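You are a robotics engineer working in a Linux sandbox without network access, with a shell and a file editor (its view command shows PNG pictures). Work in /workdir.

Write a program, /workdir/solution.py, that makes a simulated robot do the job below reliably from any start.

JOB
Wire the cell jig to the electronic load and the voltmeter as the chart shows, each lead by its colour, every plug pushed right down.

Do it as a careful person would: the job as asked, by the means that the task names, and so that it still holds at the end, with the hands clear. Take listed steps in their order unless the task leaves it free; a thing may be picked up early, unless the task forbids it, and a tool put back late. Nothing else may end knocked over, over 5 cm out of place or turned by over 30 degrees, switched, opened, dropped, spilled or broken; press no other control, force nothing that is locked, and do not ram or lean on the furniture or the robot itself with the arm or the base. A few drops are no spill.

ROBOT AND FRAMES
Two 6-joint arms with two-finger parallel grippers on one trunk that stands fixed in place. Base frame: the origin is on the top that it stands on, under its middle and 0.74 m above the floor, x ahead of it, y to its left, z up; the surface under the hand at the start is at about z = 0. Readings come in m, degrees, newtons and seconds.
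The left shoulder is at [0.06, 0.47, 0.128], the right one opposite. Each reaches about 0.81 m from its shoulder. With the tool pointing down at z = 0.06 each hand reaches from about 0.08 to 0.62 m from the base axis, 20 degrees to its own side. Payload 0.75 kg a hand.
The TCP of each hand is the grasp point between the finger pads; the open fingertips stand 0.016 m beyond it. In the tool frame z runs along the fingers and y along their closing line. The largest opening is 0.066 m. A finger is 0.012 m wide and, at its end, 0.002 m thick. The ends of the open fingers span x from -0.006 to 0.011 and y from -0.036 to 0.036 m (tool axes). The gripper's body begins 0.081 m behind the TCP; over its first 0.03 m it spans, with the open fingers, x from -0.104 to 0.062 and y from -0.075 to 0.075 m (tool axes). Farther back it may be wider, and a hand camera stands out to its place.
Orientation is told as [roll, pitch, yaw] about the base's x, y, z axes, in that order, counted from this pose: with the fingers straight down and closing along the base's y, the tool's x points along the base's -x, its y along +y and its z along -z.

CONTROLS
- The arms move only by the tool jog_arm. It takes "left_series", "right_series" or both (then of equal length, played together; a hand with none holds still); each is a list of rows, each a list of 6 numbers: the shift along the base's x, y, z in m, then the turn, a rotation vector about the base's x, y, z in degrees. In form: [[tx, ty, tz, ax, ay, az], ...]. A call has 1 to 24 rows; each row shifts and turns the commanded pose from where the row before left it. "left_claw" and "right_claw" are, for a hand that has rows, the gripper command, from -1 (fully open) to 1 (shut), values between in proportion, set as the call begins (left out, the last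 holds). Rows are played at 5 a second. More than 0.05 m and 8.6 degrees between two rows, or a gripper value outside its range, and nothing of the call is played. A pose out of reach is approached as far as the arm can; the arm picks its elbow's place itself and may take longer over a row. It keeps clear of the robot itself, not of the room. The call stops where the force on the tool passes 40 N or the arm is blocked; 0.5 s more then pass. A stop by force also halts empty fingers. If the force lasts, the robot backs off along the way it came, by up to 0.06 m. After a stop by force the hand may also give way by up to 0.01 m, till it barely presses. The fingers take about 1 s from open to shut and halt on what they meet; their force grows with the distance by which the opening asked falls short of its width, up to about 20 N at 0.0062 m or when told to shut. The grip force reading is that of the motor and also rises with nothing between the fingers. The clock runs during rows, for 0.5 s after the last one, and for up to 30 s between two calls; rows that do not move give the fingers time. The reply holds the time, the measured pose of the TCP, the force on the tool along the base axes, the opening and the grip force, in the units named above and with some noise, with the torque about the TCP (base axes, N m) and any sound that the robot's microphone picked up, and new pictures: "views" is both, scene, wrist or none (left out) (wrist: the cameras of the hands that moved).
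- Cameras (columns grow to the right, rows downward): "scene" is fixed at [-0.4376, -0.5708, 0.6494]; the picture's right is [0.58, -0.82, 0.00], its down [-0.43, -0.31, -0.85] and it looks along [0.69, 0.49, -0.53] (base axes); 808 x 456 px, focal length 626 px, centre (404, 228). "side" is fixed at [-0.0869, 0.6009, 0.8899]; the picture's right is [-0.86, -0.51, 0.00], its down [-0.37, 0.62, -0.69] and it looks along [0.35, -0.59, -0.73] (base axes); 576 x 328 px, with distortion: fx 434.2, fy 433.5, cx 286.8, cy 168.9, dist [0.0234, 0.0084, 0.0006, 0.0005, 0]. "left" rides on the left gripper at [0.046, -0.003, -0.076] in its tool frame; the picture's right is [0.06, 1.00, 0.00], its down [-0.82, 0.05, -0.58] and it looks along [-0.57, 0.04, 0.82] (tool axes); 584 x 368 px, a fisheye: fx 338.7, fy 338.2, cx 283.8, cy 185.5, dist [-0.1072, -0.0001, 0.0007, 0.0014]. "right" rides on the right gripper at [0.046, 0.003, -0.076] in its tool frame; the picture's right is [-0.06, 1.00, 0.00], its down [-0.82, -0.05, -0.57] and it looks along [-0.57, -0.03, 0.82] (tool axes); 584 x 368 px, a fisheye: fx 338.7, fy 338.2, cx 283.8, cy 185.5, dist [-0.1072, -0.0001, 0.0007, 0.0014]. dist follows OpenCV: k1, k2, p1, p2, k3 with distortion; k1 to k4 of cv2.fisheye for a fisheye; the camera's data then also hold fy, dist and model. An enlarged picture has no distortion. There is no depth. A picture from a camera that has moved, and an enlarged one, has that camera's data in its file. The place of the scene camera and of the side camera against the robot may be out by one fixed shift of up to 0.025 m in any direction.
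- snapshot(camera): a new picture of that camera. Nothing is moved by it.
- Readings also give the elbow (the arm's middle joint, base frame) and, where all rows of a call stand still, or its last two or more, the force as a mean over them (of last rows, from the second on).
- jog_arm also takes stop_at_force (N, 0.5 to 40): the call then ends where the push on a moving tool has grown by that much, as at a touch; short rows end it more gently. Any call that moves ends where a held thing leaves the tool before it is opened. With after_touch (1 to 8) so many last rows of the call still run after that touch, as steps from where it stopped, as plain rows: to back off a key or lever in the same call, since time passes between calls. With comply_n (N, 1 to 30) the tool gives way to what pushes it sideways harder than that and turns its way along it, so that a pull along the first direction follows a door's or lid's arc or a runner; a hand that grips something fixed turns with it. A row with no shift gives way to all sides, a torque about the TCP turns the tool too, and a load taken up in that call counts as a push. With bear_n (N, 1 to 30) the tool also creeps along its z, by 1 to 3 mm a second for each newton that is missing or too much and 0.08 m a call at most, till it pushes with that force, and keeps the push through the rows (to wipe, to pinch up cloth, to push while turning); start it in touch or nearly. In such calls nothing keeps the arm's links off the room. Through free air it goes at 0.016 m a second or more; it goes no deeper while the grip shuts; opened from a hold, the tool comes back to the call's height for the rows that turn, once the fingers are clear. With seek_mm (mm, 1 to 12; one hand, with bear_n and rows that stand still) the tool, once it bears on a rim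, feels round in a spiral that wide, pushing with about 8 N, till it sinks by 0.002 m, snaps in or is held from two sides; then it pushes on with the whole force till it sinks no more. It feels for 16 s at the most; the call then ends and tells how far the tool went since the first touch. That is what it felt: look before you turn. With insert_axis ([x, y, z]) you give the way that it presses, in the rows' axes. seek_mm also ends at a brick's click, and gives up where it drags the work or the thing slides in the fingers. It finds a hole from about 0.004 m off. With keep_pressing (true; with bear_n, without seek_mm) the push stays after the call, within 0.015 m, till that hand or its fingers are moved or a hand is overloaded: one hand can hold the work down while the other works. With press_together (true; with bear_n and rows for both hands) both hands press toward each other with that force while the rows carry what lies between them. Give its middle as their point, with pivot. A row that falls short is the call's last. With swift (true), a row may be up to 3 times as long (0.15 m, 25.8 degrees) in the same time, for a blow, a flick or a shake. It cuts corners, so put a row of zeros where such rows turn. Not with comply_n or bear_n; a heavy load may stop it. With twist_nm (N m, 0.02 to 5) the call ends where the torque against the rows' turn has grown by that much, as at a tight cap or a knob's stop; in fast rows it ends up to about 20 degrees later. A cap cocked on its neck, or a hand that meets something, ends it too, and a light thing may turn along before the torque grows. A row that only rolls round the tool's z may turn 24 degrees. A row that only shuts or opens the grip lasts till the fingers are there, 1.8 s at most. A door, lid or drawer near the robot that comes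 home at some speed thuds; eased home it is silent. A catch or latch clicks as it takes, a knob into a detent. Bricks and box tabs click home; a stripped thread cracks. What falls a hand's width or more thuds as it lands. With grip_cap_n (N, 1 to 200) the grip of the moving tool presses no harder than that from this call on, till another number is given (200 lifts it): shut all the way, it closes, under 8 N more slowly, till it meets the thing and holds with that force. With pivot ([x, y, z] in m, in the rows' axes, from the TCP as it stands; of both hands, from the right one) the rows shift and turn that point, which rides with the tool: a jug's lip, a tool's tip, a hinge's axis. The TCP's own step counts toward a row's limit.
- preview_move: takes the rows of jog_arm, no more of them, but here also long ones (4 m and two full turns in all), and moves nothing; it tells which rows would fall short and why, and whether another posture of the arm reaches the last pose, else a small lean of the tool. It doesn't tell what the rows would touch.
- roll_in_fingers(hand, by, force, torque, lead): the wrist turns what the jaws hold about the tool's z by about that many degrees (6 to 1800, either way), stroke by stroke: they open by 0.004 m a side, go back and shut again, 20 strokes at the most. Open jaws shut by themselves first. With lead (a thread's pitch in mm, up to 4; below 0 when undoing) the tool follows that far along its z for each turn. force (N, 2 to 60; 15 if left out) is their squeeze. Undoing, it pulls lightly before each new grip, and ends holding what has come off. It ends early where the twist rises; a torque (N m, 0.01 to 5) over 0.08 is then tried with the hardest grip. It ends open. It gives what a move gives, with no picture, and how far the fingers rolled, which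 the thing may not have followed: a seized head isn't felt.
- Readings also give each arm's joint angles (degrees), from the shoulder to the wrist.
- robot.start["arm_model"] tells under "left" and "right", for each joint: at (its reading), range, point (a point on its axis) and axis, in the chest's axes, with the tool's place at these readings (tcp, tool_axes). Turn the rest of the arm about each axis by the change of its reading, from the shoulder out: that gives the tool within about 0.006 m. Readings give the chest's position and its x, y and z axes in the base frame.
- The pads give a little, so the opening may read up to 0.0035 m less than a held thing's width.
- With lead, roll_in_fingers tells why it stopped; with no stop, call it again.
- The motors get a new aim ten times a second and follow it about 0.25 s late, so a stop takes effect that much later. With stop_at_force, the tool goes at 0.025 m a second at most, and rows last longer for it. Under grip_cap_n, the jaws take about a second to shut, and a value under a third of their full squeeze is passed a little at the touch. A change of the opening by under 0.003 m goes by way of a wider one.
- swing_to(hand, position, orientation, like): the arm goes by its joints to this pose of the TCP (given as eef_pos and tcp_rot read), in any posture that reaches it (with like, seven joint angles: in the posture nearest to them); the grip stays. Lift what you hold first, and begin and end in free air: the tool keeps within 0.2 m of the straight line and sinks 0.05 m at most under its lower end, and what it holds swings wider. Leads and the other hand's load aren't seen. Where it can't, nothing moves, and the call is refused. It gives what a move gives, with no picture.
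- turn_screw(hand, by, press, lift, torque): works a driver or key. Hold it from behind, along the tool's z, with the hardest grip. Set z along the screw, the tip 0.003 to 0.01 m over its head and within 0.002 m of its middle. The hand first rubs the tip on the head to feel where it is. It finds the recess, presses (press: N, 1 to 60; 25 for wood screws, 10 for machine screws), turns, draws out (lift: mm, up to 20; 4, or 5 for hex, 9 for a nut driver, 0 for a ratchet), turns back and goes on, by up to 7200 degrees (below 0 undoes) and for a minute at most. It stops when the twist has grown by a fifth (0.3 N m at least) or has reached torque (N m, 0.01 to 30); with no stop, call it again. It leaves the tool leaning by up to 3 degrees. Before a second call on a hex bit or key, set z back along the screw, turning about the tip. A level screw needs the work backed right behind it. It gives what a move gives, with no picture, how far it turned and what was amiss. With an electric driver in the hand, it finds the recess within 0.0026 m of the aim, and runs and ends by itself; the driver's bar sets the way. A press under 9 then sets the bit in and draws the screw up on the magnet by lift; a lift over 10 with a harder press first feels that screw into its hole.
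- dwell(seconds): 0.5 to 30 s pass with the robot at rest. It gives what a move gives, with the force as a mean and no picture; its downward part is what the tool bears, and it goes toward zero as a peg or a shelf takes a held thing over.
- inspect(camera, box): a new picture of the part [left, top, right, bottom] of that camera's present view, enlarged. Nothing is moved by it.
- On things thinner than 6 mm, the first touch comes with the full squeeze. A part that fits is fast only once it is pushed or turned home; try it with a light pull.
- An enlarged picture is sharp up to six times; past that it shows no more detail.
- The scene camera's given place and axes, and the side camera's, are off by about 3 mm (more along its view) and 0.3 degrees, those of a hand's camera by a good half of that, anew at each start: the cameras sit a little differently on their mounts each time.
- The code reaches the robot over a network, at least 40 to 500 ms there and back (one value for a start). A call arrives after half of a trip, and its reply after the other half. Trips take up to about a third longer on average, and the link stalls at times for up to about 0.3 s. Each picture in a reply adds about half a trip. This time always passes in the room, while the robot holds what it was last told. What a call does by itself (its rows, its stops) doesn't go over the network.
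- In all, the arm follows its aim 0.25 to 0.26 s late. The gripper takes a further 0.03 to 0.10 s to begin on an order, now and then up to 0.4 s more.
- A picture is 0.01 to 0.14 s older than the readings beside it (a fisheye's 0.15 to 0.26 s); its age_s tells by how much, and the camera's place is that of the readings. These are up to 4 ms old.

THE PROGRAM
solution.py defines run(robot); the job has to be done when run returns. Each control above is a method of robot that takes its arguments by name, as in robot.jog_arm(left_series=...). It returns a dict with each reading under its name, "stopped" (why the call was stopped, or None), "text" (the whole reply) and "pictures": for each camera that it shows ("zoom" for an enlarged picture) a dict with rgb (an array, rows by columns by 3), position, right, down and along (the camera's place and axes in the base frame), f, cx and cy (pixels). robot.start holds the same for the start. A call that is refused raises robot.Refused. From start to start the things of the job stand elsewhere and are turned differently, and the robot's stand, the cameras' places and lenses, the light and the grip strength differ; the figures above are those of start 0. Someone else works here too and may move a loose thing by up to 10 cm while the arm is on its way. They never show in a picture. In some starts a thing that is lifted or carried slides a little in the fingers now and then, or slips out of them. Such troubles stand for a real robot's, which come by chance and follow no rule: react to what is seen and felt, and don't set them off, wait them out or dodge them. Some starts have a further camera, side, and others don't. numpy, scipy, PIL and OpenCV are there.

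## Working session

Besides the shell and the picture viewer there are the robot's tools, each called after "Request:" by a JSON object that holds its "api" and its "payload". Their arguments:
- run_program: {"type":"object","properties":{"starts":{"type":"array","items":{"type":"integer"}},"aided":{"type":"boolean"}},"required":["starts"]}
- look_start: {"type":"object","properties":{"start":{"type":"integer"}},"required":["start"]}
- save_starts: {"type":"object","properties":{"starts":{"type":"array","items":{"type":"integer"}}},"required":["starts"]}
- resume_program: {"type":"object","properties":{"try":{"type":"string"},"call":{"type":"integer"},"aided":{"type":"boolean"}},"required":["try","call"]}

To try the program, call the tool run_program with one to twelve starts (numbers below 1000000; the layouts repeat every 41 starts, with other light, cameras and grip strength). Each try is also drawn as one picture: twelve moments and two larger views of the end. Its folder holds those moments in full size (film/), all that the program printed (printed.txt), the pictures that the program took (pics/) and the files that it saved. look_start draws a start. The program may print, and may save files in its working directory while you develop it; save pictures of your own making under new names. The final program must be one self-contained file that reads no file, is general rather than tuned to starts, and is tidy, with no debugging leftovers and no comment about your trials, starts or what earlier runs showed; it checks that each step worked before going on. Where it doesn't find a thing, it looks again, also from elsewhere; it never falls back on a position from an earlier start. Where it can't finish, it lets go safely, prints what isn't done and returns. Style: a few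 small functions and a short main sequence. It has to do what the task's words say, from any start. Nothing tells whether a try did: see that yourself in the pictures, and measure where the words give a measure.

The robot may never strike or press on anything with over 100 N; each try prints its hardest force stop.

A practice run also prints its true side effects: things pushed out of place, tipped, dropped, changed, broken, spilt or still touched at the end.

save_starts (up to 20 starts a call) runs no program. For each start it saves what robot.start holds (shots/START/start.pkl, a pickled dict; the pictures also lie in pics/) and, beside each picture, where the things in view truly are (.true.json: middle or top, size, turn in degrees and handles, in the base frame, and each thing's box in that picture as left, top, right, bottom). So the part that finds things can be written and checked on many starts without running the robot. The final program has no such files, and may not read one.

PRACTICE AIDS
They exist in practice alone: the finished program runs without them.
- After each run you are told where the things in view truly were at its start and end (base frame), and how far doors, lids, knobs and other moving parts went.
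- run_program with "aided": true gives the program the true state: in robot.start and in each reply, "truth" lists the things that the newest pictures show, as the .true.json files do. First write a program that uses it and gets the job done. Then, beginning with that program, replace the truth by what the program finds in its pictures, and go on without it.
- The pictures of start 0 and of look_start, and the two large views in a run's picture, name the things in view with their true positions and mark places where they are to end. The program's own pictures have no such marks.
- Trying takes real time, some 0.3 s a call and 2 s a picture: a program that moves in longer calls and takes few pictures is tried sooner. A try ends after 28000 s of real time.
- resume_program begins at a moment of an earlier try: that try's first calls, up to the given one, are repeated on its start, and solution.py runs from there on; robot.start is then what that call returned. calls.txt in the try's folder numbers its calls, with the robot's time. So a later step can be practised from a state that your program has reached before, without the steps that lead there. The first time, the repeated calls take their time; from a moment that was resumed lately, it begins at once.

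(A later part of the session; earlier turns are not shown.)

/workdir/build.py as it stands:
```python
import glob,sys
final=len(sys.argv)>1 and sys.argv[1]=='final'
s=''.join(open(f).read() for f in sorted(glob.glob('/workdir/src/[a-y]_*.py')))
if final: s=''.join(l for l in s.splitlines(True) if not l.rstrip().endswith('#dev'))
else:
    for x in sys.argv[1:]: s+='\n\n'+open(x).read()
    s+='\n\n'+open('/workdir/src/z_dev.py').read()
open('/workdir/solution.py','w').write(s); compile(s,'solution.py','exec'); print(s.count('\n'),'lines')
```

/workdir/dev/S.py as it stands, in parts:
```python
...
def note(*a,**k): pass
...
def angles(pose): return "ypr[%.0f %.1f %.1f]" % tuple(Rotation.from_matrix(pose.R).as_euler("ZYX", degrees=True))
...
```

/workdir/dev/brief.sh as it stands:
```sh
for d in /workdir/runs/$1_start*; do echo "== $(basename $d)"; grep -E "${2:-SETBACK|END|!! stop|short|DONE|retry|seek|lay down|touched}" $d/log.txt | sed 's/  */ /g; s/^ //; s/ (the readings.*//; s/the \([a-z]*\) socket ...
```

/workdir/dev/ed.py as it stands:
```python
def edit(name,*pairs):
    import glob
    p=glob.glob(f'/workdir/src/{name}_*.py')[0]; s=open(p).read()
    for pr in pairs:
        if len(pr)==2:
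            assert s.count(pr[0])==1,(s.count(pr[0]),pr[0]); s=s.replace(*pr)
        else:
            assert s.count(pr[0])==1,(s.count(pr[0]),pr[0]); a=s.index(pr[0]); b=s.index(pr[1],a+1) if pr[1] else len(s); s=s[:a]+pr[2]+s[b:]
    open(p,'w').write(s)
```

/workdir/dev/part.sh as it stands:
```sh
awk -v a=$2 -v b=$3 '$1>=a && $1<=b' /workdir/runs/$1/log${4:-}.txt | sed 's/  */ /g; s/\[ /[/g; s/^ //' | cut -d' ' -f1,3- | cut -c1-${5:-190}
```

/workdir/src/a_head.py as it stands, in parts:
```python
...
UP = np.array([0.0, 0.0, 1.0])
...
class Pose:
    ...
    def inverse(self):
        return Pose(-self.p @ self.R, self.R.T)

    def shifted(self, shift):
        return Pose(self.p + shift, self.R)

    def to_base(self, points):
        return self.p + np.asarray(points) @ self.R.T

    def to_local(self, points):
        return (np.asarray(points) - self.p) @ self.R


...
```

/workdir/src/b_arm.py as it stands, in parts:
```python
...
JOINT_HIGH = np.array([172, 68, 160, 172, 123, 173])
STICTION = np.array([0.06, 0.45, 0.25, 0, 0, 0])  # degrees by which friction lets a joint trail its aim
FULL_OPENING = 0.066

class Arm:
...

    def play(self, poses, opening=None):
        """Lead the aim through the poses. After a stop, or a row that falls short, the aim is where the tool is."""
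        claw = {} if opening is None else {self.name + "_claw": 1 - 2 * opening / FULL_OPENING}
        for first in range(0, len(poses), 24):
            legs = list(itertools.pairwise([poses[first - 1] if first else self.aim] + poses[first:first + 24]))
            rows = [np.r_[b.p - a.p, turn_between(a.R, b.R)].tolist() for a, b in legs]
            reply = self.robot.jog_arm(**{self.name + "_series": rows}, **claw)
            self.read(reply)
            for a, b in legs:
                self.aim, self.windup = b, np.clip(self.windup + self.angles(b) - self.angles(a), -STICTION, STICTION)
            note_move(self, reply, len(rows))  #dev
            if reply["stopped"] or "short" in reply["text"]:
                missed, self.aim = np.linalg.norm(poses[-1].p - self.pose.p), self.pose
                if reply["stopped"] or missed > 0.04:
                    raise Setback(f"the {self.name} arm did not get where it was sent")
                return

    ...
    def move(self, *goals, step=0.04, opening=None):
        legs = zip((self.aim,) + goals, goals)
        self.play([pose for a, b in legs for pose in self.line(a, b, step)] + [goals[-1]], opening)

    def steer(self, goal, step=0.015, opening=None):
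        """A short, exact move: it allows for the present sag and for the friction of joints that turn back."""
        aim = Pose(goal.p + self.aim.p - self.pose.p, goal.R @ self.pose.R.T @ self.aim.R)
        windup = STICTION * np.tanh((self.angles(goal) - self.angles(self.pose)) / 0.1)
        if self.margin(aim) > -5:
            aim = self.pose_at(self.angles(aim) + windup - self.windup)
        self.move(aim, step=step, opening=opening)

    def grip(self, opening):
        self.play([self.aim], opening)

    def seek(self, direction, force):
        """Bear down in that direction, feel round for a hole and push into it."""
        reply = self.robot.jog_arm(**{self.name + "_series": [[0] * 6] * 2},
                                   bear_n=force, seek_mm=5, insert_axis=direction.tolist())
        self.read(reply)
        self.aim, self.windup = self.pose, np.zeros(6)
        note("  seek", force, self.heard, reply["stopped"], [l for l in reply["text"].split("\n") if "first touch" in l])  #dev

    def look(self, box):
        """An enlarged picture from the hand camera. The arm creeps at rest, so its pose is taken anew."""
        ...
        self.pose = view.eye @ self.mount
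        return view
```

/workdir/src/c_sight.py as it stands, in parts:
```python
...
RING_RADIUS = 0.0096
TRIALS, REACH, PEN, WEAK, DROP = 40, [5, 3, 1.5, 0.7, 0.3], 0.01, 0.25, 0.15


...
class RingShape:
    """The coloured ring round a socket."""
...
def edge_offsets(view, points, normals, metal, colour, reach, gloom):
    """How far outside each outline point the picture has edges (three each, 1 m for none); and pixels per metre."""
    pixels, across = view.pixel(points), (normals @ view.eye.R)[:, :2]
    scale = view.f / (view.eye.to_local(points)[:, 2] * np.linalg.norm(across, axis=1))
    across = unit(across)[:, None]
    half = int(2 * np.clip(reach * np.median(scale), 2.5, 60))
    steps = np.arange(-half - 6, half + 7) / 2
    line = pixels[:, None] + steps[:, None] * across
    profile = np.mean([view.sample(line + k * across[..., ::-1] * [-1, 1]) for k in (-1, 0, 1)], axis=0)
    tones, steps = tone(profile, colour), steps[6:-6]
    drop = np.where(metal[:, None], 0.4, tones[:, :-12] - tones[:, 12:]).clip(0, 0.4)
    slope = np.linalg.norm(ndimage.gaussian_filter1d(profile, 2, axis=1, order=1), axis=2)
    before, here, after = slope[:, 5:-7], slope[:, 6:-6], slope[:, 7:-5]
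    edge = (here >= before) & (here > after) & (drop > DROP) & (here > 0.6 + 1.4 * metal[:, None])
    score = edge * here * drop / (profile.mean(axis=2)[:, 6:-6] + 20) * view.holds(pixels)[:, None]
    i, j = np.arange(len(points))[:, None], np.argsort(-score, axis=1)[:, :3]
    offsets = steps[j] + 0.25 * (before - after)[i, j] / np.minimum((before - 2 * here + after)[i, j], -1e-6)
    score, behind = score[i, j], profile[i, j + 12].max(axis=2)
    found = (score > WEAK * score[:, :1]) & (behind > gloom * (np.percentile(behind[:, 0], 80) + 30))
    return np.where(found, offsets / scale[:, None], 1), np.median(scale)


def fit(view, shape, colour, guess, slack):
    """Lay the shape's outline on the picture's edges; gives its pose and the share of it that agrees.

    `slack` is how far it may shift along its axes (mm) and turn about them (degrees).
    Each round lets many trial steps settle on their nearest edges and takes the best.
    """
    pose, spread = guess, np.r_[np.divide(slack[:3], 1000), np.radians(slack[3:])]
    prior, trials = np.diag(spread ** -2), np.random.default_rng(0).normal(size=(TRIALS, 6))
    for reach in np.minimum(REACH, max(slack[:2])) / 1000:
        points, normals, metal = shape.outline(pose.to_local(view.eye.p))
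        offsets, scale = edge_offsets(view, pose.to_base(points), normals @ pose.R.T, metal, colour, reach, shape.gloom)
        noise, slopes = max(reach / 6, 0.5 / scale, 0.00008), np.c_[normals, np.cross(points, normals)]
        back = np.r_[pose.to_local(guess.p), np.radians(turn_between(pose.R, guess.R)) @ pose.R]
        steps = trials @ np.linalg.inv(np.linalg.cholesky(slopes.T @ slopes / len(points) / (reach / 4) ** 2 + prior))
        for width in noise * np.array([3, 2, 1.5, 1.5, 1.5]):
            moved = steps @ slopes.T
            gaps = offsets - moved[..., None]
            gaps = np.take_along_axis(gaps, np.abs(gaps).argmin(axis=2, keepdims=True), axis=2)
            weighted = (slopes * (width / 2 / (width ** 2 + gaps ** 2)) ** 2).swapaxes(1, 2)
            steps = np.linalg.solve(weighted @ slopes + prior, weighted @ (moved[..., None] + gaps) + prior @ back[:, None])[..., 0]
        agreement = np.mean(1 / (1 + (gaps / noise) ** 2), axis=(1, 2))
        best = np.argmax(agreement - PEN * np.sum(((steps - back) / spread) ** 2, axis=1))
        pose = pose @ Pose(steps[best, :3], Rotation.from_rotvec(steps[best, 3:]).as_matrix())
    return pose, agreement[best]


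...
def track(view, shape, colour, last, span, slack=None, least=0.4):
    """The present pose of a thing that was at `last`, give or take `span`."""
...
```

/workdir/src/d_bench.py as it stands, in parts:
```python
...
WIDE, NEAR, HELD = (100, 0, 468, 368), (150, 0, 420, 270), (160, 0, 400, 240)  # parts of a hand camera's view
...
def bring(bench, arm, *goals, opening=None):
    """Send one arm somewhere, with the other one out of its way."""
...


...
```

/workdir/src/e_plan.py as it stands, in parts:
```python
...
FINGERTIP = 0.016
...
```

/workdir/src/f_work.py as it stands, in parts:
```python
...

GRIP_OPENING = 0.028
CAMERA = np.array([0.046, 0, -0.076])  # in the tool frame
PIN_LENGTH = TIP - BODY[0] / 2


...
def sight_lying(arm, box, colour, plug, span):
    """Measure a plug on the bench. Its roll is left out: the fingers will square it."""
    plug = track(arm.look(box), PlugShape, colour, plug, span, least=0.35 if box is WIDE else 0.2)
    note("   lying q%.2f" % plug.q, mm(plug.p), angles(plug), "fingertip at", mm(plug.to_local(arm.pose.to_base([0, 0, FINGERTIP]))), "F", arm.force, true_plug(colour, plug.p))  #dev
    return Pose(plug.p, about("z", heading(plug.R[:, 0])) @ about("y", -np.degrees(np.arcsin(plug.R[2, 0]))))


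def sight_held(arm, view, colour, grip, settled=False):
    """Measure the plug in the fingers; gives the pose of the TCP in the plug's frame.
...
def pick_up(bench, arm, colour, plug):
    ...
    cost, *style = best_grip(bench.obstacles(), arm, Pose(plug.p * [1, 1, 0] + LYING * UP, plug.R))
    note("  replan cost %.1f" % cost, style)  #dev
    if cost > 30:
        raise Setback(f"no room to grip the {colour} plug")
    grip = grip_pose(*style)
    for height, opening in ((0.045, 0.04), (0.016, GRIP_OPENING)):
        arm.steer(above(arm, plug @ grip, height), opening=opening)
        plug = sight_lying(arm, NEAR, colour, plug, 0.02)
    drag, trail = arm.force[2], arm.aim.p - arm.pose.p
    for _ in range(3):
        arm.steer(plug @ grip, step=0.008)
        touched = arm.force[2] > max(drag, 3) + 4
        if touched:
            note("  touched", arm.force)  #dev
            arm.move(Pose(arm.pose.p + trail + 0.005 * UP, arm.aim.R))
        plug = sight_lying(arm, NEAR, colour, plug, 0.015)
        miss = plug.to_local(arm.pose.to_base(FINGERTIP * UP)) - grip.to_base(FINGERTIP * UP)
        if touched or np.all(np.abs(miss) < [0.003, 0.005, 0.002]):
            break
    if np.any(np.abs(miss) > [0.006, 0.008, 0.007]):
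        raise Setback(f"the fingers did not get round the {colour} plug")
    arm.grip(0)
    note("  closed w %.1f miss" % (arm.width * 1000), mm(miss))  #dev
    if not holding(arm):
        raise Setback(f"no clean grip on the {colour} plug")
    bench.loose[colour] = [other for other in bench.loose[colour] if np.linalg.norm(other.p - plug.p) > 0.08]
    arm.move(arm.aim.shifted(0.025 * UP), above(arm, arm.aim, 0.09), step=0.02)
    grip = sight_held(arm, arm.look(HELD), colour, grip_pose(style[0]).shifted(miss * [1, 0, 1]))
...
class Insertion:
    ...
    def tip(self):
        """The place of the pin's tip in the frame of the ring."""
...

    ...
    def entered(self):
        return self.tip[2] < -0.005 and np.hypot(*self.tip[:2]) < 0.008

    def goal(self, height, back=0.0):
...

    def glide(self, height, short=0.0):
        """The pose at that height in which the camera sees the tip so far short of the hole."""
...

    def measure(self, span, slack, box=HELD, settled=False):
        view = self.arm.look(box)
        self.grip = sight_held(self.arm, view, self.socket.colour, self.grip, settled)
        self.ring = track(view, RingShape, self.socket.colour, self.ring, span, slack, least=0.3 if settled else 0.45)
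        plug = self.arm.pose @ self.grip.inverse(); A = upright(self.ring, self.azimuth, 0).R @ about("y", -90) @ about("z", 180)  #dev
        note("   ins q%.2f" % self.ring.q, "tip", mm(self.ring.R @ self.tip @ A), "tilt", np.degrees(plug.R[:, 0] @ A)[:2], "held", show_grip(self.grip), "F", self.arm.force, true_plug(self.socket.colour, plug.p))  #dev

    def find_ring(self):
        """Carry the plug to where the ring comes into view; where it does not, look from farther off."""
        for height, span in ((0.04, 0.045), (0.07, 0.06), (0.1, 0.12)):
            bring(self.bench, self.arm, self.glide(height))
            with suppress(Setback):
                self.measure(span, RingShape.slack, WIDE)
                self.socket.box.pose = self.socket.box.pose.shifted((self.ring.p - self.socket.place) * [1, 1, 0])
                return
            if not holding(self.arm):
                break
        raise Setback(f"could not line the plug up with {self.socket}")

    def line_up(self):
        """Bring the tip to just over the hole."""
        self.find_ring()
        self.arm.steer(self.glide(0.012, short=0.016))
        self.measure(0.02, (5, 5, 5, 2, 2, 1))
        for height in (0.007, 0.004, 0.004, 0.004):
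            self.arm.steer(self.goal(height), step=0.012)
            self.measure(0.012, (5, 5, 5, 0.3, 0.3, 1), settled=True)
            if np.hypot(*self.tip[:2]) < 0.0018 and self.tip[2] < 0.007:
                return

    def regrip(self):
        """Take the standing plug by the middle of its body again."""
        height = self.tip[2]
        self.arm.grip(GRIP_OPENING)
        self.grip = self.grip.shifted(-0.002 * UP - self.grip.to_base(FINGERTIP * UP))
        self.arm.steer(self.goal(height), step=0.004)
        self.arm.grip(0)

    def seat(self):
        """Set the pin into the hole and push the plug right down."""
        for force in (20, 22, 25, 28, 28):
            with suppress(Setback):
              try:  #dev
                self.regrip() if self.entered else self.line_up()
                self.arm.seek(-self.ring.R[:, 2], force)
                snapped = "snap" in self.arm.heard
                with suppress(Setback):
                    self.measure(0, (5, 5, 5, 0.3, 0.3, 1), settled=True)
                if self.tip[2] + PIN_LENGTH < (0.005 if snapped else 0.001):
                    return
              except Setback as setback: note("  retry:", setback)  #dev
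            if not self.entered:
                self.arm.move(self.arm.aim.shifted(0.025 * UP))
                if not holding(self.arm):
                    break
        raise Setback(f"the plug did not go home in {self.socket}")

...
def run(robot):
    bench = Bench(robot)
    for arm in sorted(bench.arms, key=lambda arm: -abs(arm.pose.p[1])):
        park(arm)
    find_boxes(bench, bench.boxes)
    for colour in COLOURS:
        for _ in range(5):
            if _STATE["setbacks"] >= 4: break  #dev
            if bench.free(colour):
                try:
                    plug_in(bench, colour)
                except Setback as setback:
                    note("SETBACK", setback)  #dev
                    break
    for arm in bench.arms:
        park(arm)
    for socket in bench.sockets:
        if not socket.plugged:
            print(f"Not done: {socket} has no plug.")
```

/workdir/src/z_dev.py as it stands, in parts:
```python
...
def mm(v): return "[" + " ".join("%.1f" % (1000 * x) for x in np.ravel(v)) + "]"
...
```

```bash
cd /workdir/dev && sh part.sh 011_start1 80 87 2 170 | grep -v track | tail -7; python - <<'E'
from ed import edit
edit('c',("TRIALS, REACH, PEN, WEAK, DROP = 40, [5, 3, 1.5, 0.7, 0.3], 0.01, 0.25, 0.15\n",""),("drop > DROP","drop > 0.15"),("WEAK * score","0.25 * score"),("(TRIALS, 6)","(40, 6)"),("minimum(REACH,","minimum([5, 3, 1.5, 0.7, 0.3],"),("PEN * np","0.01 * np"))
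edit('b',
("STICTION = np.array([0.06, 0.45, 0.25, 0, 0, 0])  # degrees by which friction lets a joint trail its aim\n",""),
("    def play(self, poses, opening=None):",'''    def stiction(self):
        """Degrees by which friction lets each joint trail its aim; the shoulder's grow with the reach."""
        reach = np.linalg.norm((self.pose.to_base(-0.15 * UP) - self.shoulder)[:2])
        return np.array([0.06, 0.15 + 1.3 * reach, 0.25, 0, 0, 0])

    def play(self, poses, opening=None):'''),
("""            for a, b in legs:
                self.aim, self.windup = b, np.clip(self.windup + self.angles(b) - self.angles(a), -STICTION, STICTION)
""","""            for a, self.aim in legs:
                self.windup = (self.windup + self.angles(self.aim) - self.angles(a)).clip(-self.stiction(), self.stiction())
"""),
("windup = STICTION * np.tanh","windup = self.stiction() * np.tanh"))
edit('f',
("span, least=0.35 if box is WIDE else 0.2)","span)"),
("    drag, trail = arm.force[2], arm.aim.p - arm.pose.p\n","    if np.any(np.abs(miss) > [0.006",'''    touches = 0
    for _ in range(4):
        arm.steer(plug @ grip, step=0.008)
        if arm.force[2] > TOUCH:
            note("  touched", arm.force)  #dev
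            touches += 1
            arm.steer(arm.pose.shifted((0.002 + (arm.force[2] - 4) / STIFFNESS) * UP))
        plug = sight_lying(arm, NEAR, colour, plug, 0.015)
        miss = plug.to_local(arm.pose.to_base(FINGERTIP * UP)) - grip.to_base(FINGERTIP * UP)
        if np.all(np.abs(miss) < [0.003, 0.005, 0.002 + 0.0015 * touches]):
            break
'''),
("GRIP_OPENING = 0.028\n","GRIP_OPENING = 0.028\nTOUCH = 8.5  # N: an upward force that is more than the joints' friction\nSTIFFNESS = 2000  # N/m with which the tool follows its aim\n"),
("self.tip[2] < -0.005 and","self.tip[2] < -0.0035 and"),
("    def measure(self, span, slack, box=HELD, settled=False):","        plug = self.arm.pose @ self.grip.inverse(); A",'''    def measure(self, span=0.0, box=HELD, settled=True):
        """Look at plug and ring. Once settled, their attitudes are taken as known."""
        view = self.arm.look(box)
        self.grip = sight_held(self.arm, view, self.socket.colour, self.grip, settled)
        self.ring = track(view, RingShape, self.socket.colour, self.ring, span,
                          slack=(8, 8, 8, 0.3, 0.3, 1) if settled else None, least=0.3 if settled else 0.5)
'''),
("self.measure(span, RingShape.slack, WIDE)","self.measure(span, WIDE, settled=False)"),
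("((0.04, 0.045), (0.07, 0.06), (0.1, 0.12)):\n            bring(self.bench, self.arm, self.glide(height))","((0.045, 0.055), (0.07, 0.07), (0.1, 0.12)):\n            bring(self.bench, self.arm, self.glide(height, short=-0.7 * height))"),
("        self.measure(0.02, (5, 5, 5, 2, 2, 1))\n","    def regrip",'''        self.measure(0.03, settled=False)
        for height in (0.008, 0.004, 0.003, 0.003):
            self.arm.steer(self.goal(height), step=0.012)
            self.measure(0.015)
            if np.hypot(*self.tip[:2]) < 0.002 and self.tip[2] < 0.006:
                return

    def enter(self):
        """Lower the pin. Where it lands beside the hole, slide it there under a light push, or feel for it."""
        self.arm.steer(self.goal(-0.004), step=0.004)
        for _ in range(8):
            self.measure()
            if self.entered:
                return
            sink = 0.005 if self.tip[2] < -0.0012 else np.clip((TOUCH - self.arm.force[2]) / STIFFNESS, -0.003, 0.003)
            self.arm.steer(self.goal(min(self.tip[2], 0.001) - sink), step=0.002)
        self.arm.seek(-self.ring.R[:, 2], force=10)
        self.measure()

    def push(self):
        """Push until the plug will go no farther, then take the push off. Tells whether it is home."""
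        arm, down = self.arm, -self.ring.R[:, 2]
        trail, snapped = arm.aim.p - arm.pose.p, False
        with suppress(Setback):
            for _ in range(11):
                arm.move(arm.aim.shifted(0.004 * down), step=0.0025)
                pressed = (arm.aim.p - arm.pose.p - trail) @ down
                snapped |= "snap" in arm.heard
                if pressed > 0.022 or arm.force[2] > (20 if snapped else 28):
                    break
            note("  pushed", mm(pressed), arm.force, snapped)  #dev
            arm.move(arm.aim.shifted(-(pressed + 0.003) * down), step=0.008)
        with suppress(Setback):
            self.measure()
        return self.tip[2] + PIN_LENGTH < (0.005 if snapped else 0.0007)

'''),
("        for force in (20, 22, 25, 28, 28):","              except Setback as setback",'''        for _ in range(5):
            with suppress(Setback):
              try:  #dev
                if self.entered:
                    note("  retry: regrip")  #dev
                    self.regrip()
                else:
                    self.line_up()
                    self.enter()
                if self.entered and self.push():
                    return
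'''))
E
cd .. && python build.py
```

```text
83 mv l 2 [381.8 172.7 75.8] trail [-2.5 0.5 11.2] F [-7.1 2.7 14. ] w 12.7 q [-62 13 122 79 46 -121]
84 mv l 2 [382.6 172.7 71.2] trail [-1.7 0.5 10.6] F [-6. 3.2 11.8] w 13.0 q [-62 14 122 80 46 -122] !! None snap []
84 pushed [4.1] [-6. 3.2 11.8] snap
85 mv l 1 [382.8 172.6 71.0] trail [-1.4 0.4 3.3] F [-0.3 -0.4 0.8] w 13.0 q [-62 14 122 80 46 -122]
86 ins q0.58 tip [0.3 0.1 -16.1] tilt [0.6 1. ] held q0.30 tip[-2.0 -0.5 0.1] ypr[1 -1.0 -0.0] F [-0.3 -0.4 0.8] TRUE [0.396, 0.178, 0.059] tilt 2
86 DONE the black socket of the load
87 mv l 1 [381.3 174.5 68.6] trail [-2.9 2.3 0.9] F [-0.5 0.5 -1.2] w 28.0 q [-61 14 122 78 46 -121]
1026 lines
```

Request:
{"api": "run_program", "payload": {"starts": [0,2,3,4,7,14], "aided": true}}

```text
start 0: the program ran to its end; ended at 681 s after 410 calls; force stops 0; side effects: none; picture: runs/015_start0/film.png
truly, at the start (base frame, m): red test lead middle [0.198, -0.003, 0.004]; red banana plug middle [0.243, 0.216, 0.007], turned -69.0 degrees; red banana plug middle [0.14, -0.218, 0.007], turned 117.0 degrees; black test lead middle [0.235, -0.12, 0.003]; black banana plug middle [0.235, 0.103, 0.007], turned -178.0 degrees; black banana plug middle [0.235, -0.344, 0.007], turned -119.0 degrees; yellow test lead middle [0.126, -0.009, 0.003]; yellow banana plug middle [0.167, 0.21, 0.007], turned -108.0 degrees; yellow banana plug middle [0.085, -0.229, 0.007], turned -109.0 degrees; blue test lead middle [0.178, -0.166, 0.003]; blue banana plug middle [0.194, 0.043, 0.007], turned 154.0 degrees; blue banana plug middle [0.166, -0.379, 0.007], turned 152.0 degrees; red clock module middle [0.345, 0.413, 0.016], turned 90.0 degrees; monitor board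 leaflet middle [0.517, 0.605, 0.133], turned -90.0 degrees; blue relay middle [0.283, 0.413, 0.024], turned -90.0 degrees; bench voltmeter middle [0.342, -0.34, 0.02], turned -90.0 degrees
truly, at the end (base frame, m): red test lead middle [0.344, 0.006, 0.15]; red banana plug middle [0.289, 0.093, 0.058], turned -177.0 degrees; red banana plug middle [0.3, -0.059, 0.046], turned 3.0 degrees; black test lead middle [0.338, -0.071, 0.144]; black banana plug middle [0.292, 0.043, 0.058], turned 177.0 degrees; black banana plug middle [0.3, -0.191, 0.046], turned -7.0 degrees; yellow test lead middle [0.327, -0.242, 0.142]; yellow banana plug middle [0.3, -0.103, 0.046], turned -172.0 degrees; yellow banana plug middle [0.299, -0.366, 0.052], turned -37.0 degrees; blue test lead middle [0.181, -0.162, 0.003]; blue banana plug middle [0.202, 0.057, 0.007], turned -130.0 degrees; blue banana plug middle [0.166, -0.382, 0.007], turned -132.0 degrees; cell sensing card middle [0.283, 0.333, 0.026], turned -90.0 degrees; green terminal plug middle [0.225, 0.333, 0.019], turned -90.0 degrees; silver knob middle [0.16, 0.373, 0.014], turned 90.0 degrees; yellow blade fuse middle [0.225, 0.413, 0.018], turned -90.0 degrees
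Not done: the blue socket of the jig has no plug.
Not done: the blue socket of the voltmeter has no plug.

start 2: the program ran to its end; ended at 494 s after 334 calls; force stops 0; side effects: none; picture: runs/015_start2/film.png
truly, at the start (base frame, m): red test lead middle [0.212, -0.176, 0.003]; red banana plug middle [0.215, 0.047, 0.007], turned -98.0 degrees; red banana plug middle [0.21, -0.4, 0.007], turned -99.0 degrees; black test lead middle [0.285, -0.12, 0.003]; black banana plug middle [0.285, 0.104, 0.007], turned -104.0 degrees; black banana plug middle [0.285, -0.343, 0.007], turned -105.0 degrees; yellow test lead middle [0.132, -0.089, 0.003]; yellow banana plug middle [0.167, 0.132, 0.007], turned -106.0 degrees; yellow banana plug middle [0.098, -0.31, 0.007], turned -107.0 degrees; blue test lead middle [0.243, -0.168, 0.003]; blue banana plug middle [0.246, 0.055, 0.007], turned -98.0 degrees; blue banana plug middle [0.24, -0.392, 0.007], turned -99.0 degrees; red clock module middle [0.395, 0.413, 0.016], turned 90.0 degrees; blue relay middle [0.333, 0.413, 0.024], turned -90.0 degrees; cell sensing card middle [0.395, 0.333, 0.026], turned 90.0 degrees; yellow blade fuse middle [0.275, 0.413, 0.018], turned -90.0 degrees
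truly, at the end (base frame, m): red test lead middle [0.395, 0.007, 0.14]; red banana plug middle [0.348, 0.119, 0.058], turned 175.0 degrees; red banana plug middle [0.35, -0.059, 0.046], turned -2.0 degrees; black test lead middle [0.389, -0.053, 0.139]; black banana plug middle [0.35, 0.07, 0.058], turned 176.0 degrees; black banana plug middle [0.35, -0.191, 0.046], turned -1.0 degrees; yellow test lead middle [0.132, -0.089, 0.003]; yellow banana plug middle [0.167, 0.132, 0.007], turned -106.0 degrees; yellow banana plug middle [0.098, -0.31, 0.007], turned -107.0 degrees; blue test lead middle [0.412, -0.219, 0.122]; blue banana plug middle [0.35, -0.147, 0.046], turned 168.0 degrees; blue banana plug middle [0.348, -0.292, 0.052], turned -6.0 degrees; green terminal plug middle [0.275, 0.333, 0.019], turned -90.0 degrees; silver knob middle [0.21, 0.373, 0.014], turned 90.0 degrees; cell sensing card middle [0.333, 0.333, 0.026], turned -90.0 degrees; yellow blade fuse middle [0.275, 0.413, 0.018], turned -90.0 degrees
Not done: the yellow socket of the jig has no plug.
Not done: the yellow socket of the voltmeter has no plug.

start 3: the program ran to its end; ended at 452 s after 366 calls; force stops 0; side effects: none; picture: runs/015_start3/film.png
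truly, at the start (base frame, m): red test lead middle [0.175, 0.109, 0.003]; red banana plug middle [0.173, 0.332, 0.007], turned -97.0 degrees; red banana plug middle [0.177, -0.115, 0.007], turned -98.0 degrees; black test lead middle [0.293, 0.046, 0.003]; black banana plug middle [0.292, 0.269, 0.007], turned -97.0 degrees; black banana plug middle [0.295, -0.178, 0.007], turned -98.0 degrees; yellow test lead middle [0.157, -0.057, 0.003]; yellow banana plug middle [0.141, 0.165, 0.007], turned -93.0 degrees; yellow banana plug middle [0.173, -0.28, 0.007], turned -94.0 degrees; blue test lead middle [0.243, 0.081, 0.003]; blue banana plug middle [0.235, 0.304, 0.007], turned -95.0 degrees; blue banana plug middle [0.251, -0.143, 0.007], turned -96.0 degrees; bench voltmeter middle [0.39, -0.171, 0.02], turned -91.0 degrees; cell test jig middle [0.392, 0.025, 0.029], turned -90.0 degrees; electronic load middle [0.392, 0.226, 0.023], turned -87.0 degrees; wiring chart middle [0.577, 0.067, 0.133], turned -90.0 degrees
truly, at the end (base frame, m): red test lead middle [0.376, 0.195, 0.093]; red banana plug middle [0.348, 0.248, 0.058], turned -180.0 degrees; red banana plug middle [0.35, 0.091, 0.046], turned 1.0 degrees; black test lead middle [0.391, 0.079, 0.145]; black banana plug middle [0.351, 0.198, 0.058], turned 180.0 degrees; black banana plug middle [0.35, -0.041, 0.046], turned -3.0 degrees; yellow test lead middle [0.362, -0.079, 0.088]; yellow banana plug middle [0.35, 0.047, 0.046], turned -180.0 degrees; yellow banana plug middle [0.348, -0.196, 0.052], turned -3.0 degrees; blue test lead middle [0.404, -0.073, 0.135]; blue banana plug middle [0.35, 0.003, 0.046], turned 166.0 degrees; blue banana plug middle [0.349, -0.146, 0.052], turned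 -4.0 degrees; green terminal plug middle [0.275, 0.483, 0.019], turned -90.0 degrees; cell sensing card middle [0.333, 0.483, 0.026], turned -90.0 degrees; silver knob middle [0.21, 0.523, 0.014], turned 90.0 degrees; electronic load middle [0.392, 0.226, 0.023], turned -87.0 degrees

start 4: the program ran to its end; ended at 474 s after 368 calls; force stops 0; side effects: none; picture: runs/015_start4/film.png
truly, at the start (base frame, m): red test lead middle [0.14, 0.025, 0.003]; red banana plug middle [0.2, 0.24, 0.007], turned -122.0 degrees; red banana plug middle [0.062, -0.183, 0.007], turned -129.0 degrees; black test lead middle [0.235, -0.086, 0.003]; black banana plug middle [0.227, 0.137, 0.007], turned -95.0 degrees; black banana plug middle [0.243, -0.309, 0.007], turned -96.0 degrees; yellow test lead middle [0.071, -0.115, 0.003]; yellow banana plug middle [0.022, 0.103, 0.007], turned -81.0 degrees; yellow banana plug middle [0.119, -0.333, 0.007], turned -86.0 degrees; blue test lead middle [0.183, -0.138, 0.003]; blue banana plug middle [0.174, 0.085, 0.007], turned -95.0 degrees; blue banana plug middle [0.193, -0.362, 0.007], turned -94.0 degrees; cell test jig middle [0.342, -0.075, 0.029], turned -90.0 degrees; electronic load middle [0.335, 0.153, 0.023], turned -88.0 degrees; bench voltmeter middle [0.34, -0.273, 0.02], turned -89.0 degrees; wiring chart middle [0.524, -0.075, 0.133], turned -90.0 degrees
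truly, at the end (base frame, m): red test lead middle [0.348, 0.062, 0.13]; red banana plug middle [0.292, 0.176, 0.058], turned 175.0 degrees; red banana plug middle [0.3, -0.009, 0.046], turned 6.0 degrees; black test lead middle [0.339, 0.0, 0.134]; black banana plug middle [0.294, 0.126, 0.058], turned 175.0 degrees; black banana plug middle [0.3, -0.141, 0.046], turned 3.0 degrees; yellow test lead middle [0.297, -0.157, 0.084]; yellow banana plug middle [0.3, -0.053, 0.046], turned -178.0 degrees; yellow banana plug middle [0.297, -0.3, 0.052], turned -7.0 degrees; blue test lead middle [0.329, -0.179, 0.16]; blue banana plug middle [0.3, -0.097, 0.046], turned 161.0 degrees; blue banana plug middle [0.296, -0.25, 0.052], turned 2.0 degrees; cell sensing card middle [0.283, 0.383, 0.026], turned -90.0 degrees; green terminal plug middle [0.225, 0.383, 0.019], turned -90.0 degrees; silver knob middle [0.16, 0.423, 0.014], turned 90.0 degrees; cell sensing card middle [0.345, 0.383, 0.026], turned 90.0 degrees

start 7: the program ran to its end; ended at 575 s after 357 calls; force stops 0; side effects: none; picture: runs/015_start7/film.png
truly, at the start (base frame, m): red test lead middle [0.148, -0.065, 0.003]; red banana plug middle [0.149, 0.158, 0.007], turned -98.0 degrees; red banana plug middle [0.147, -0.289, 0.007], turned -99.0 degrees; black test lead middle [0.23, -0.081, 0.003]; black banana plug middle [0.227, 0.142, 0.007], turned -89.0 degrees; black banana plug middle [0.228, -0.305, 0.007], turned -87.0 degrees; yellow test lead middle [0.125, 0.011, 0.003]; yellow banana plug middle [0.137, 0.234, 0.007], turned -101.0 degrees; yellow banana plug middle [0.112, -0.212, 0.007], turned -102.0 degrees; blue test lead middle [0.213, -0.157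, 0.003]; blue banana plug middle [0.21, 0.066, 0.007], turned -92.0 degrees; blue banana plug middle [0.219, -0.381, 0.007], turned -96.0 degrees; cell test jig middle [0.342, -0.075, 0.029], turned -90.0 degrees; electronic load middle [0.327, 0.125, 0.023], turned -86.0 degrees; wiring chart middle [0.519, -0.089, 0.133], turned -90.0 degrees; bench voltmeter middle [0.338, -0.283, 0.02], turned -94.0 degrees
truly, at the end (base frame, m): red test lead middle [0.338, 0.046, 0.143]; red banana plug middle [0.283, 0.147, 0.058], turned -179.0 degrees; red banana plug middle [0.3, -0.009, 0.046], turned -5.0 degrees; black test lead middle [0.334, -0.012, 0.143]; black banana plug middle [0.287, 0.097, 0.058], turned 179.0 degrees; black banana plug middle [0.3, -0.141, 0.046], turned 1.0 degrees; yellow test lead middle [0.308, -0.16, 0.131]; yellow banana plug middle [0.3, -0.053, 0.046], turned -85.0 degrees; yellow banana plug middle [0.294, -0.304, 0.052], turned -99.0 degrees; blue test lead middle [0.341, -0.185, 0.154]; blue banana plug middle [0.3, -0.097, 0.046], turned 171.0 degrees; blue banana plug middle [0.298, -0.255, 0.052], turned 1.0 degrees; cell sensing card middle [0.283, 0.383, 0.026], turned -90.0 degrees; green terminal plug middle [0.225, 0.383, 0.019], turned -90.0 degrees; silver knob middle [0.16, 0.423, 0.014], turned 90.0 degrees; cell sensing card middle [0.345, 0.383, 0.026], turned 90.0 degrees

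start 14: the program ran to its end; ended at 240 s after 155 calls; force stops 0; side effects: none; picture: runs/015_start14/film.png
truly, at the start (base frame, m): red test lead middle [0.151, 0.145, 0.003]; red banana plug middle [0.154, 0.368, 0.007], turned -98.0 degrees; red banana plug middle [0.149, -0.079, 0.007], turned -99.0 degrees; black test lead middle [0.242, 0.194, 0.003]; black banana plug middle [0.233, 0.417, 0.007], turned -95.0 degrees; black banana plug middle [0.25, -0.029, 0.007], turned -96.0 degrees; yellow test lead middle [0.073, 0.07, 0.003]; yellow banana plug middle [0.101, 0.292, 0.007], turned -105.0 degrees; yellow banana plug middle [0.045, -0.152, 0.007], turned -106.0 degrees; blue test lead middle [0.204, 0.152, 0.003]; blue banana plug middle [0.2, 0.375, 0.007], turned -96.0 degrees; blue banana plug middle [0.208, -0.072, 0.007], turned -97.0 degrees; cell test jig middle [0.342, 0.075, 0.029], turned -90.0 degrees; electronic load middle [0.343, 0.274, 0.023], turned -92.0 degrees; bench voltmeter middle [0.334, -0.143, 0.02], turned -99.0 degrees; wiring chart middle [0.531, 0.094, 0.133], turned -91.0 degrees
truly, at the end (base frame, m): red test lead middle [0.151, 0.145, 0.003]; red banana plug middle [0.154, 0.368, 0.007], turned -98.0 degrees; red banana plug middle [0.149, -0.079, 0.007], turned -99.0 degrees; black test lead middle [0.292, 0.142, 0.07]; black banana plug middle [0.3, 0.251, 0.058], turned 179.0 degrees; black banana plug middle [0.249, -0.03, 0.007], turned -14.0 degrees; yellow test lead middle [0.073, 0.07, 0.003]; yellow banana plug middle [0.101, 0.292, 0.007], turned -105.0 degrees; yellow banana plug middle [0.045, -0.152, 0.007], turned -106.0 degrees; blue test lead middle [0.204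, 0.152, 0.003]; blue banana plug middle [0.2, 0.375, 0.007], turned -96.0 degrees; blue banana plug middle [0.208, -0.072, 0.007], turned -97.0 degrees; electronic load middle [0.343, 0.274, 0.023], turned -92.0 degrees; cell sensing card middle [0.283, 0.533, 0.026], turned -90.0 degrees; green terminal plug middle [0.225, 0.533, 0.019], turned -90.0 degrees; cell sensing card middle [0.345, 0.533, 0.026], turned 90.0 degrees
Not done: the red socket of the load has no plug.
Not done: the red socket of the jig has no plug.
Not done: the yellow socket of the jig has no plug.
Not done: the blue socket of the jig has no plug.
Not done: the black socket of the jig has no plug.
Not done: the blue socket of the voltmeter has no plug.
Not done: the yellow socket of the voltmeter has no plug.
```

```bash
cd /workdir; sh dev/brief.sh 015 'SETBACK|END|!! stop|short|retry|seek|lay down|False' 150; cat > dev/stats.py <<'E'
import sys,glob,re,numpy as np
for d in sorted(glob.glob(f'/workdir/runs/{sys.argv[1]}_*')):
    out=[]; n=0; tch=0; F=[]
    for l in open(d+'/log.txt'):
        m=re.search(r'ins q\S+ tip \[(\S+) (\S+) (\S+)\]',l)
        if m and abs(float(m[3]))<1.2 and abs(float(m[1]))<10: n+=1
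        if m: z=float(m[3])
        tch+='touched' in l
        if 'DONE' in l: out.append('%d(%.1f)'%(n,z)); n=0
    print(d.split('/')[-1],'panel looks(depth)',*out,'touches',tch)
E
python dev/stats.py 015
```

```text
== 015_start0
158 mv r 4 [179.7 53.7 21.2] trail [-5.0 -7.0 11.2] F [-1.6 -5.9 2.6] w 28.1 q [ 77 26 108 -6 3 -174] !! None None ['right hand out of reach, approach
159 SETBACK the fingers did not get round the blue plug
161 mv r 5 [179.7 54.8 121.9] trail [0.0 1.1 -48.1] F [ 0. -0.5 -7. ] w 28.1 q [ 78 15 101 -4 21 -176] !! None None ['right hand out of reach, approac
161 SETBACK the right arm did not get where it was sent
275 mv l 5 [254.9 -101.3 98.0] trail [7.8 22.5 5.6] F [0. 4.7 1.6] w 13.1 q [-87 70 14 57 99 -88] !! None None ['left hand out of reach, approached as
277 mv l 4 [262.8 -102.9 91.0] trail [-26.1 5.4 -0.4] F [ 0.2 -0.7 -0.6] w 13.1 q [-86 72 12 58 98 -87] !! None None ['left hand out of reach, approac
279 mv l 4 [270.2 -103.4 90.2] trail [-18.3 5.0 2.9] F [-0.1 3.8 3.5] w 13.1 q [-86 71 13 58 97 -87] !! None None ['left hand out of reach, approached
281 mv l 3 [278.8 -103.9 74.2] trail [-10.0 3.9 -9.4] F [ 0.7 -9.2 -4.8] w 13.1 q [-85 72 16 58 95 -88] !! None None ['left hand out of reach, approac
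283 mv l 2 [278.9 -104.0 80.4] trail [-9.1 5.5 3.0] F [ 0.2 -16.8 -0.8] w 13.1 q [-85 70 19 58 94 -89] !! None None ['left hand out of reach, approach
285 mv l 5 [279.6 -105.1 86.6] trail [-9.3 6.5 10.1] F [-1. 11.1 2.2] w 13.1 q [-85 70 17 58 95 -88] !! None None ['left hand out of reach, approached
287 mv l 8 [280.8 -106.0 82.6] trail [-8.2 5.2 3.9] F [-0.5 7.1 2.2] w 13.1 q [-85 71 14 58 95 -87] !! None None ['left hand out of reach, approached 
289 mv l 6 [281.8 -105.5 80.2] trail [-6.8 4.0 2.0] F [-1.5 2.2 2.4] w 13.1 q [-85 72 14 58 95 -87] !! None None ['left hand out of reach, approached 
291 mv l 6 [281.7 -106.2 80.1] trail [-6.7 3.6 2.7] F [-0.8 -4. 4.9] w 13.1 q [-85 72 14 58 95 -86] !! None None ['left hand out of reach, approached 
293 mv l 5 [282.1 -107.2 80.0] trail [-6.1 2.8 1.5] F [-2.1 -6. 5.2] w 13.1 q [-85 71 15 58 94 -86] !! None None ['left hand out of reach, approached 
295 mv l 5 [282.3 -107.6 80.2] trail [-6.0 3.0 1.6] F [ 0.7 -6.8 3.5] w 13.1 q [-85 70 17 58 93 -88] !! None None ['left hand out of reach, approached
297 mv l 5 [282.7 -106.9 80.6] trail [-5.8 4.4 2.6] F [-0.3 8.8 3.6] w 13.1 q [-85 70 17 58 94 -89] !! None None ['left hand out of reach, approached 
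299 mv l 5 [283.4 -105.2 80.6] trail [-5.2 6.4 2.2] F [-0.6 2.1 4.8] w 13.1 q [-85 71 16 58 94 -88] !! None None ['left hand out of reach, approached 
301 mv l 5 [283.2 -105.1 80.6] trail [-5.2 5.7 1.8] F [-1.2 2. 3.8] w 13.1 q [-85 71 16 58 94 -88] !! None None ['left hand out of reach, approached a
302 seek 10 None ['[-0.0007, 0.0047, -0.0015]']
305 mv l 3 [269.8 -102.9 88.7] trail [45.5 21.6 -30.2] F [-0.6 11.6 1.7] w 13.1 q [-86 70 17 58 96 -88] !! None None ['left hand out of reach, approac
305 retry: the left arm did not get where it was sent
306 mv l 2 [269.3 -101.1 98.1] trail [-0.5 1.8 -15.6] F [-0.1 5.9 -1. ] w 13.1 q [-86 69 16 58 97 -86] !! None None ['left hand out of reach, approach
307 mv l 3 [268.4 -101.0 105.9] trail [44.1 23.5 -13.0] F [0. 6.8 1.8] w 13.1 q [-86 69 14 58 98 -85] !! None None ['left hand out of reach, approache
307 retry: the left arm did not get where it was sent
308 mv l 2 [268.1 -98.9 118.4] trail [-0.3 2.1 -12.5] F [0. 4.5 2.1] w 13.1 q [-86 68 13 58 99 -84] !! None None ['left hand out of reach, approached 
309 mv l 3 [266.2 -99.4 121.4] trail [41.9 25.1 2.5] F [-0.1 3.4 2. ] w 13.1 q [-86 68 13 58 99 -83] !! None None ['left hand out of reach, approached
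309 retry: the left arm did not get where it was sent
310 mv l 2 [265.2 -98.3 122.7] trail [-1.0 1.1 -23.7] F [ 0.8 1.8 -1.1] w 13.1 q [-86 68 13 58 100 -83] !! None None ['left hand out of reach, approac
311 mv l 3 [264.3 -98.4 124.5] trail [40.0 26.1 5.6] F [ 0.3 1.9 -0.2] w 13.1 q [-86 68 12 58 100 -83] !! None None ['left hand out of reach, approach
311 retry: the left arm did not get where it was sent
312 mv l 2 [263.9 -97.8 124.9] trail [-0.4 0.6 -24.6] F [ 1.2 -1.2 -3.1] w 13.1 q [-86 68 12 58 100 -82] !! None None ['left hand out of reach, approa
312 SETBACK the plug did not go home in yellow jig
312 lay down at [160.0 90.0 6.9] ypr[83 0.0 0.0]
410 END wall 1320 cpu 39
== 015_start14
75 mv l 6 [242.8 -23.8 77.6] trail [-1.1 3.3 19.2] F [ 0.7 -0.7 3.2] w 39.9 q [ -70 19 101 3 26 -176] !! None None ['left hand out of reach, approache
77 mv l 5 [242.8 -24.7 65.8] trail [1.4 2.1 33.7] F [ 0.7 -0.4 3.4] w 27.9 q [ -70 20 102 3 24 -176] !! None None ['left hand out of reach, approached
79 mv l 8 [242.8 -25.3 52.6] trail [1.7 1.3 36.1] F [ 0.4 -1.1 4.3] w 27.9 q [ -70 22 103 3 21 -176] !! None None ['left hand out of reach, approached
81 mv l 6 [243.4 -24.8 44.9] trail [2.4 0.9 28.2] F [ 0.6 -2.2 3.6] w 27.9 q [ -70 22 104 2 18 -175] !! None None ['left hand out of reach, approached
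83 mv l 5 [244.6 -25.1 39.4] trail [3.8 0.4 22.8] F [-0.1 -1.7 4.3] w 27.9 q [ -70 23 104 2 17 -175] !! None None ['left hand out of reach, approached
85 mv l 4 [245.9 -24.5 35.2] trail [4.9 1.3 18.4] F [ 0.6 -1.9 3.8] w 27.9 q [ -70 23 104 2 17 -174] !! None None ['left hand out of reach, approached
86 SETBACK the fingers did not get round the black plug
103 mv l 5 [243.4 -24.1 82.1] trail [-0.5 3.5 19.3] F [ 0.8 -1.5 3.8] w 39.9 q [ -69 18 101 -4 25 -174] !! None None ['left hand out of reach, approac
105 mv l 5 [243.8 -23.3 75.4] trail [2.1 1.5 45.3] F [-0.1 -1.3 4.3] w 27.9 q [ -69 19 102 -4 24 -175] !! None None ['left hand out of reach, approach
105 SETBACK the left arm did not get where it was sent
122 mv l 5 [244.6 -22.6 81.9] trail [-0.4 3.3 19.8] F [1.6 0.4 4. ] w 39.9 q [ -69 18 101 -3 26 -176] !! None None ['left hand out of reach, approache
124 mv l 5 [243.1 -23.3 74.3] trail [1.3 2.1 43.7] F [ 0.5 -1.5 4.2] w 27.9 q [ -69 19 102 -4 24 -175] !! None None ['left hand out of reach, approach
124 SETBACK the left arm did not get where it was sent
141 mv l 5 [244.3 -24.6 76.1] trail [0.6 3.4 14.2] F [ 0.6 -0.8 4.1] w 39.9 q [ -70 19 102 2 24 -175] !! None None ['left hand out of reach, approache
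143 mv l 4 [244.8 -24.8 67.1] trail [3.6 1.9 34.9] F [-1.2 -0.9 4. ] w 27.9 q [ -70 20 102 3 22 -176] !! None None ['left hand out of reach, approache
145 mv l 8 [245.8 -25.8 53.3] trail [4.7 0.6 37.2] F [1.2 0.3 4.7] w 27.9 q [ -70 22 103 3 20 -176] !! None None ['left hand out of reach, approached 
147 mv l 6 [244.9 -25.6 45.5] trail [3.8 0.3 29.2] F [-0.1 -1.3 4.5] w 27.9 q [ -70 22 104 3 18 -176] !! None None ['left hand out of reach, approache
149 mv l 5 [245.6 -25.1 38.7] trail [4.6 0.7 22.2] F [-1. -0.7 4. ] w 27.9 q [ -70 23 104 3 17 -176] !! None None ['left hand out of reach, approached
151 mv l 4 [245.7 -24.6 31.6] trail [4.8 0.6 14.8] F [ 0.7 -1.1 3.6] w 27.9 q [ -70 24 105 3 15 -176] !! None None ['left hand out of reach, approache
152 SETBACK the fingers did not get round the black plug
155 END wall 341 cpu 30
== 015_start2
289 mv r 6 [153.5 125.1 95.9] trail [-17.7 8.5 38.0] F [-0.1 2.6 4.3] w 39.8 q [ 82 30 80 -3 34 -175] !! None None ['right hand out of reach, approach
289 SETBACK the right arm did not get where it was sent
302 mv r 6 [155.3 122.3 94.3] trail [-15.6 0.8 37.6] F [0.3 2.7 4.5] w 39.8 q [ 81 29 82 -3 32 -175] !! None None ['right hand out of reach, approache
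302 SETBACK the right arm did not get where it was sent
315 mv r 6 [155.7 123.2 94.1] trail [-12.0 6.5 33.9] F [0. 3. 4.4] w 39.8 q [ 81 30 81 -4 32 -175] !! None None ['right hand out of reach, approached 
317 mv r 6 [155.7 122.9 87.8] trail [-12.1 3.8 60.1] F [0.4 2.2 3.1] w 27.8 q [ 81 30 82 -4 31 -176] !! None None ['right hand out of reach, approache
317 SETBACK the right arm did not get where it was sent
330 mv r 6 [155.0 119.3 98.1] trail [-12.4 -5.2 39.8] F [-0.7 1.8 3.3] w 39.8 q [ 82 29 82 -4 32 -175] !! None None ['right hand out of reach, approac
330 SETBACK the right arm did not get where it was sent
334 END wall 921 cpu 28
== 015_start3
366 END wall 992 cpu 30
== 015_start4
368 END wall 1019 cpu 28
== 015_start7
357 END wall 1127 cpu 28
015_start0 panel looks(depth) 5(-17.3) 6(-17.4) 3(-17.6) 3(-17.3) 12(-17.1) 2(-16.9) touches 6
015_start14 panel looks(depth) 1(-17.2) touches 0
015_start2 panel looks(depth) 0(-17.2) 2(-17.2) 1(-17.0) 2(-17.2) 1(-17.1) 2(-17.1) touches 1
015_start3 panel looks(depth) 1(-17.3) 4(-17.2) 0(-17.2) 4(-17.1) 0(-17.2) 4(-17.2) 2(-17.2) 0(-17.1) touches 0
015_start4 panel looks(depth) 3(-17.2) 2(-17.2) 2(-17.1) 2(-17.3) 0(-17.1) 1(-17.2) 2(-17.0) 1(-17.3) touches 1
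015_start7 panel looks(depth) 1(-17.2) 0(-16.9) 0(-17.0) 2(-17.1) 2(-17.0) 1(-17.0) 2(-17.0) 3(-17.1) touches 1
```

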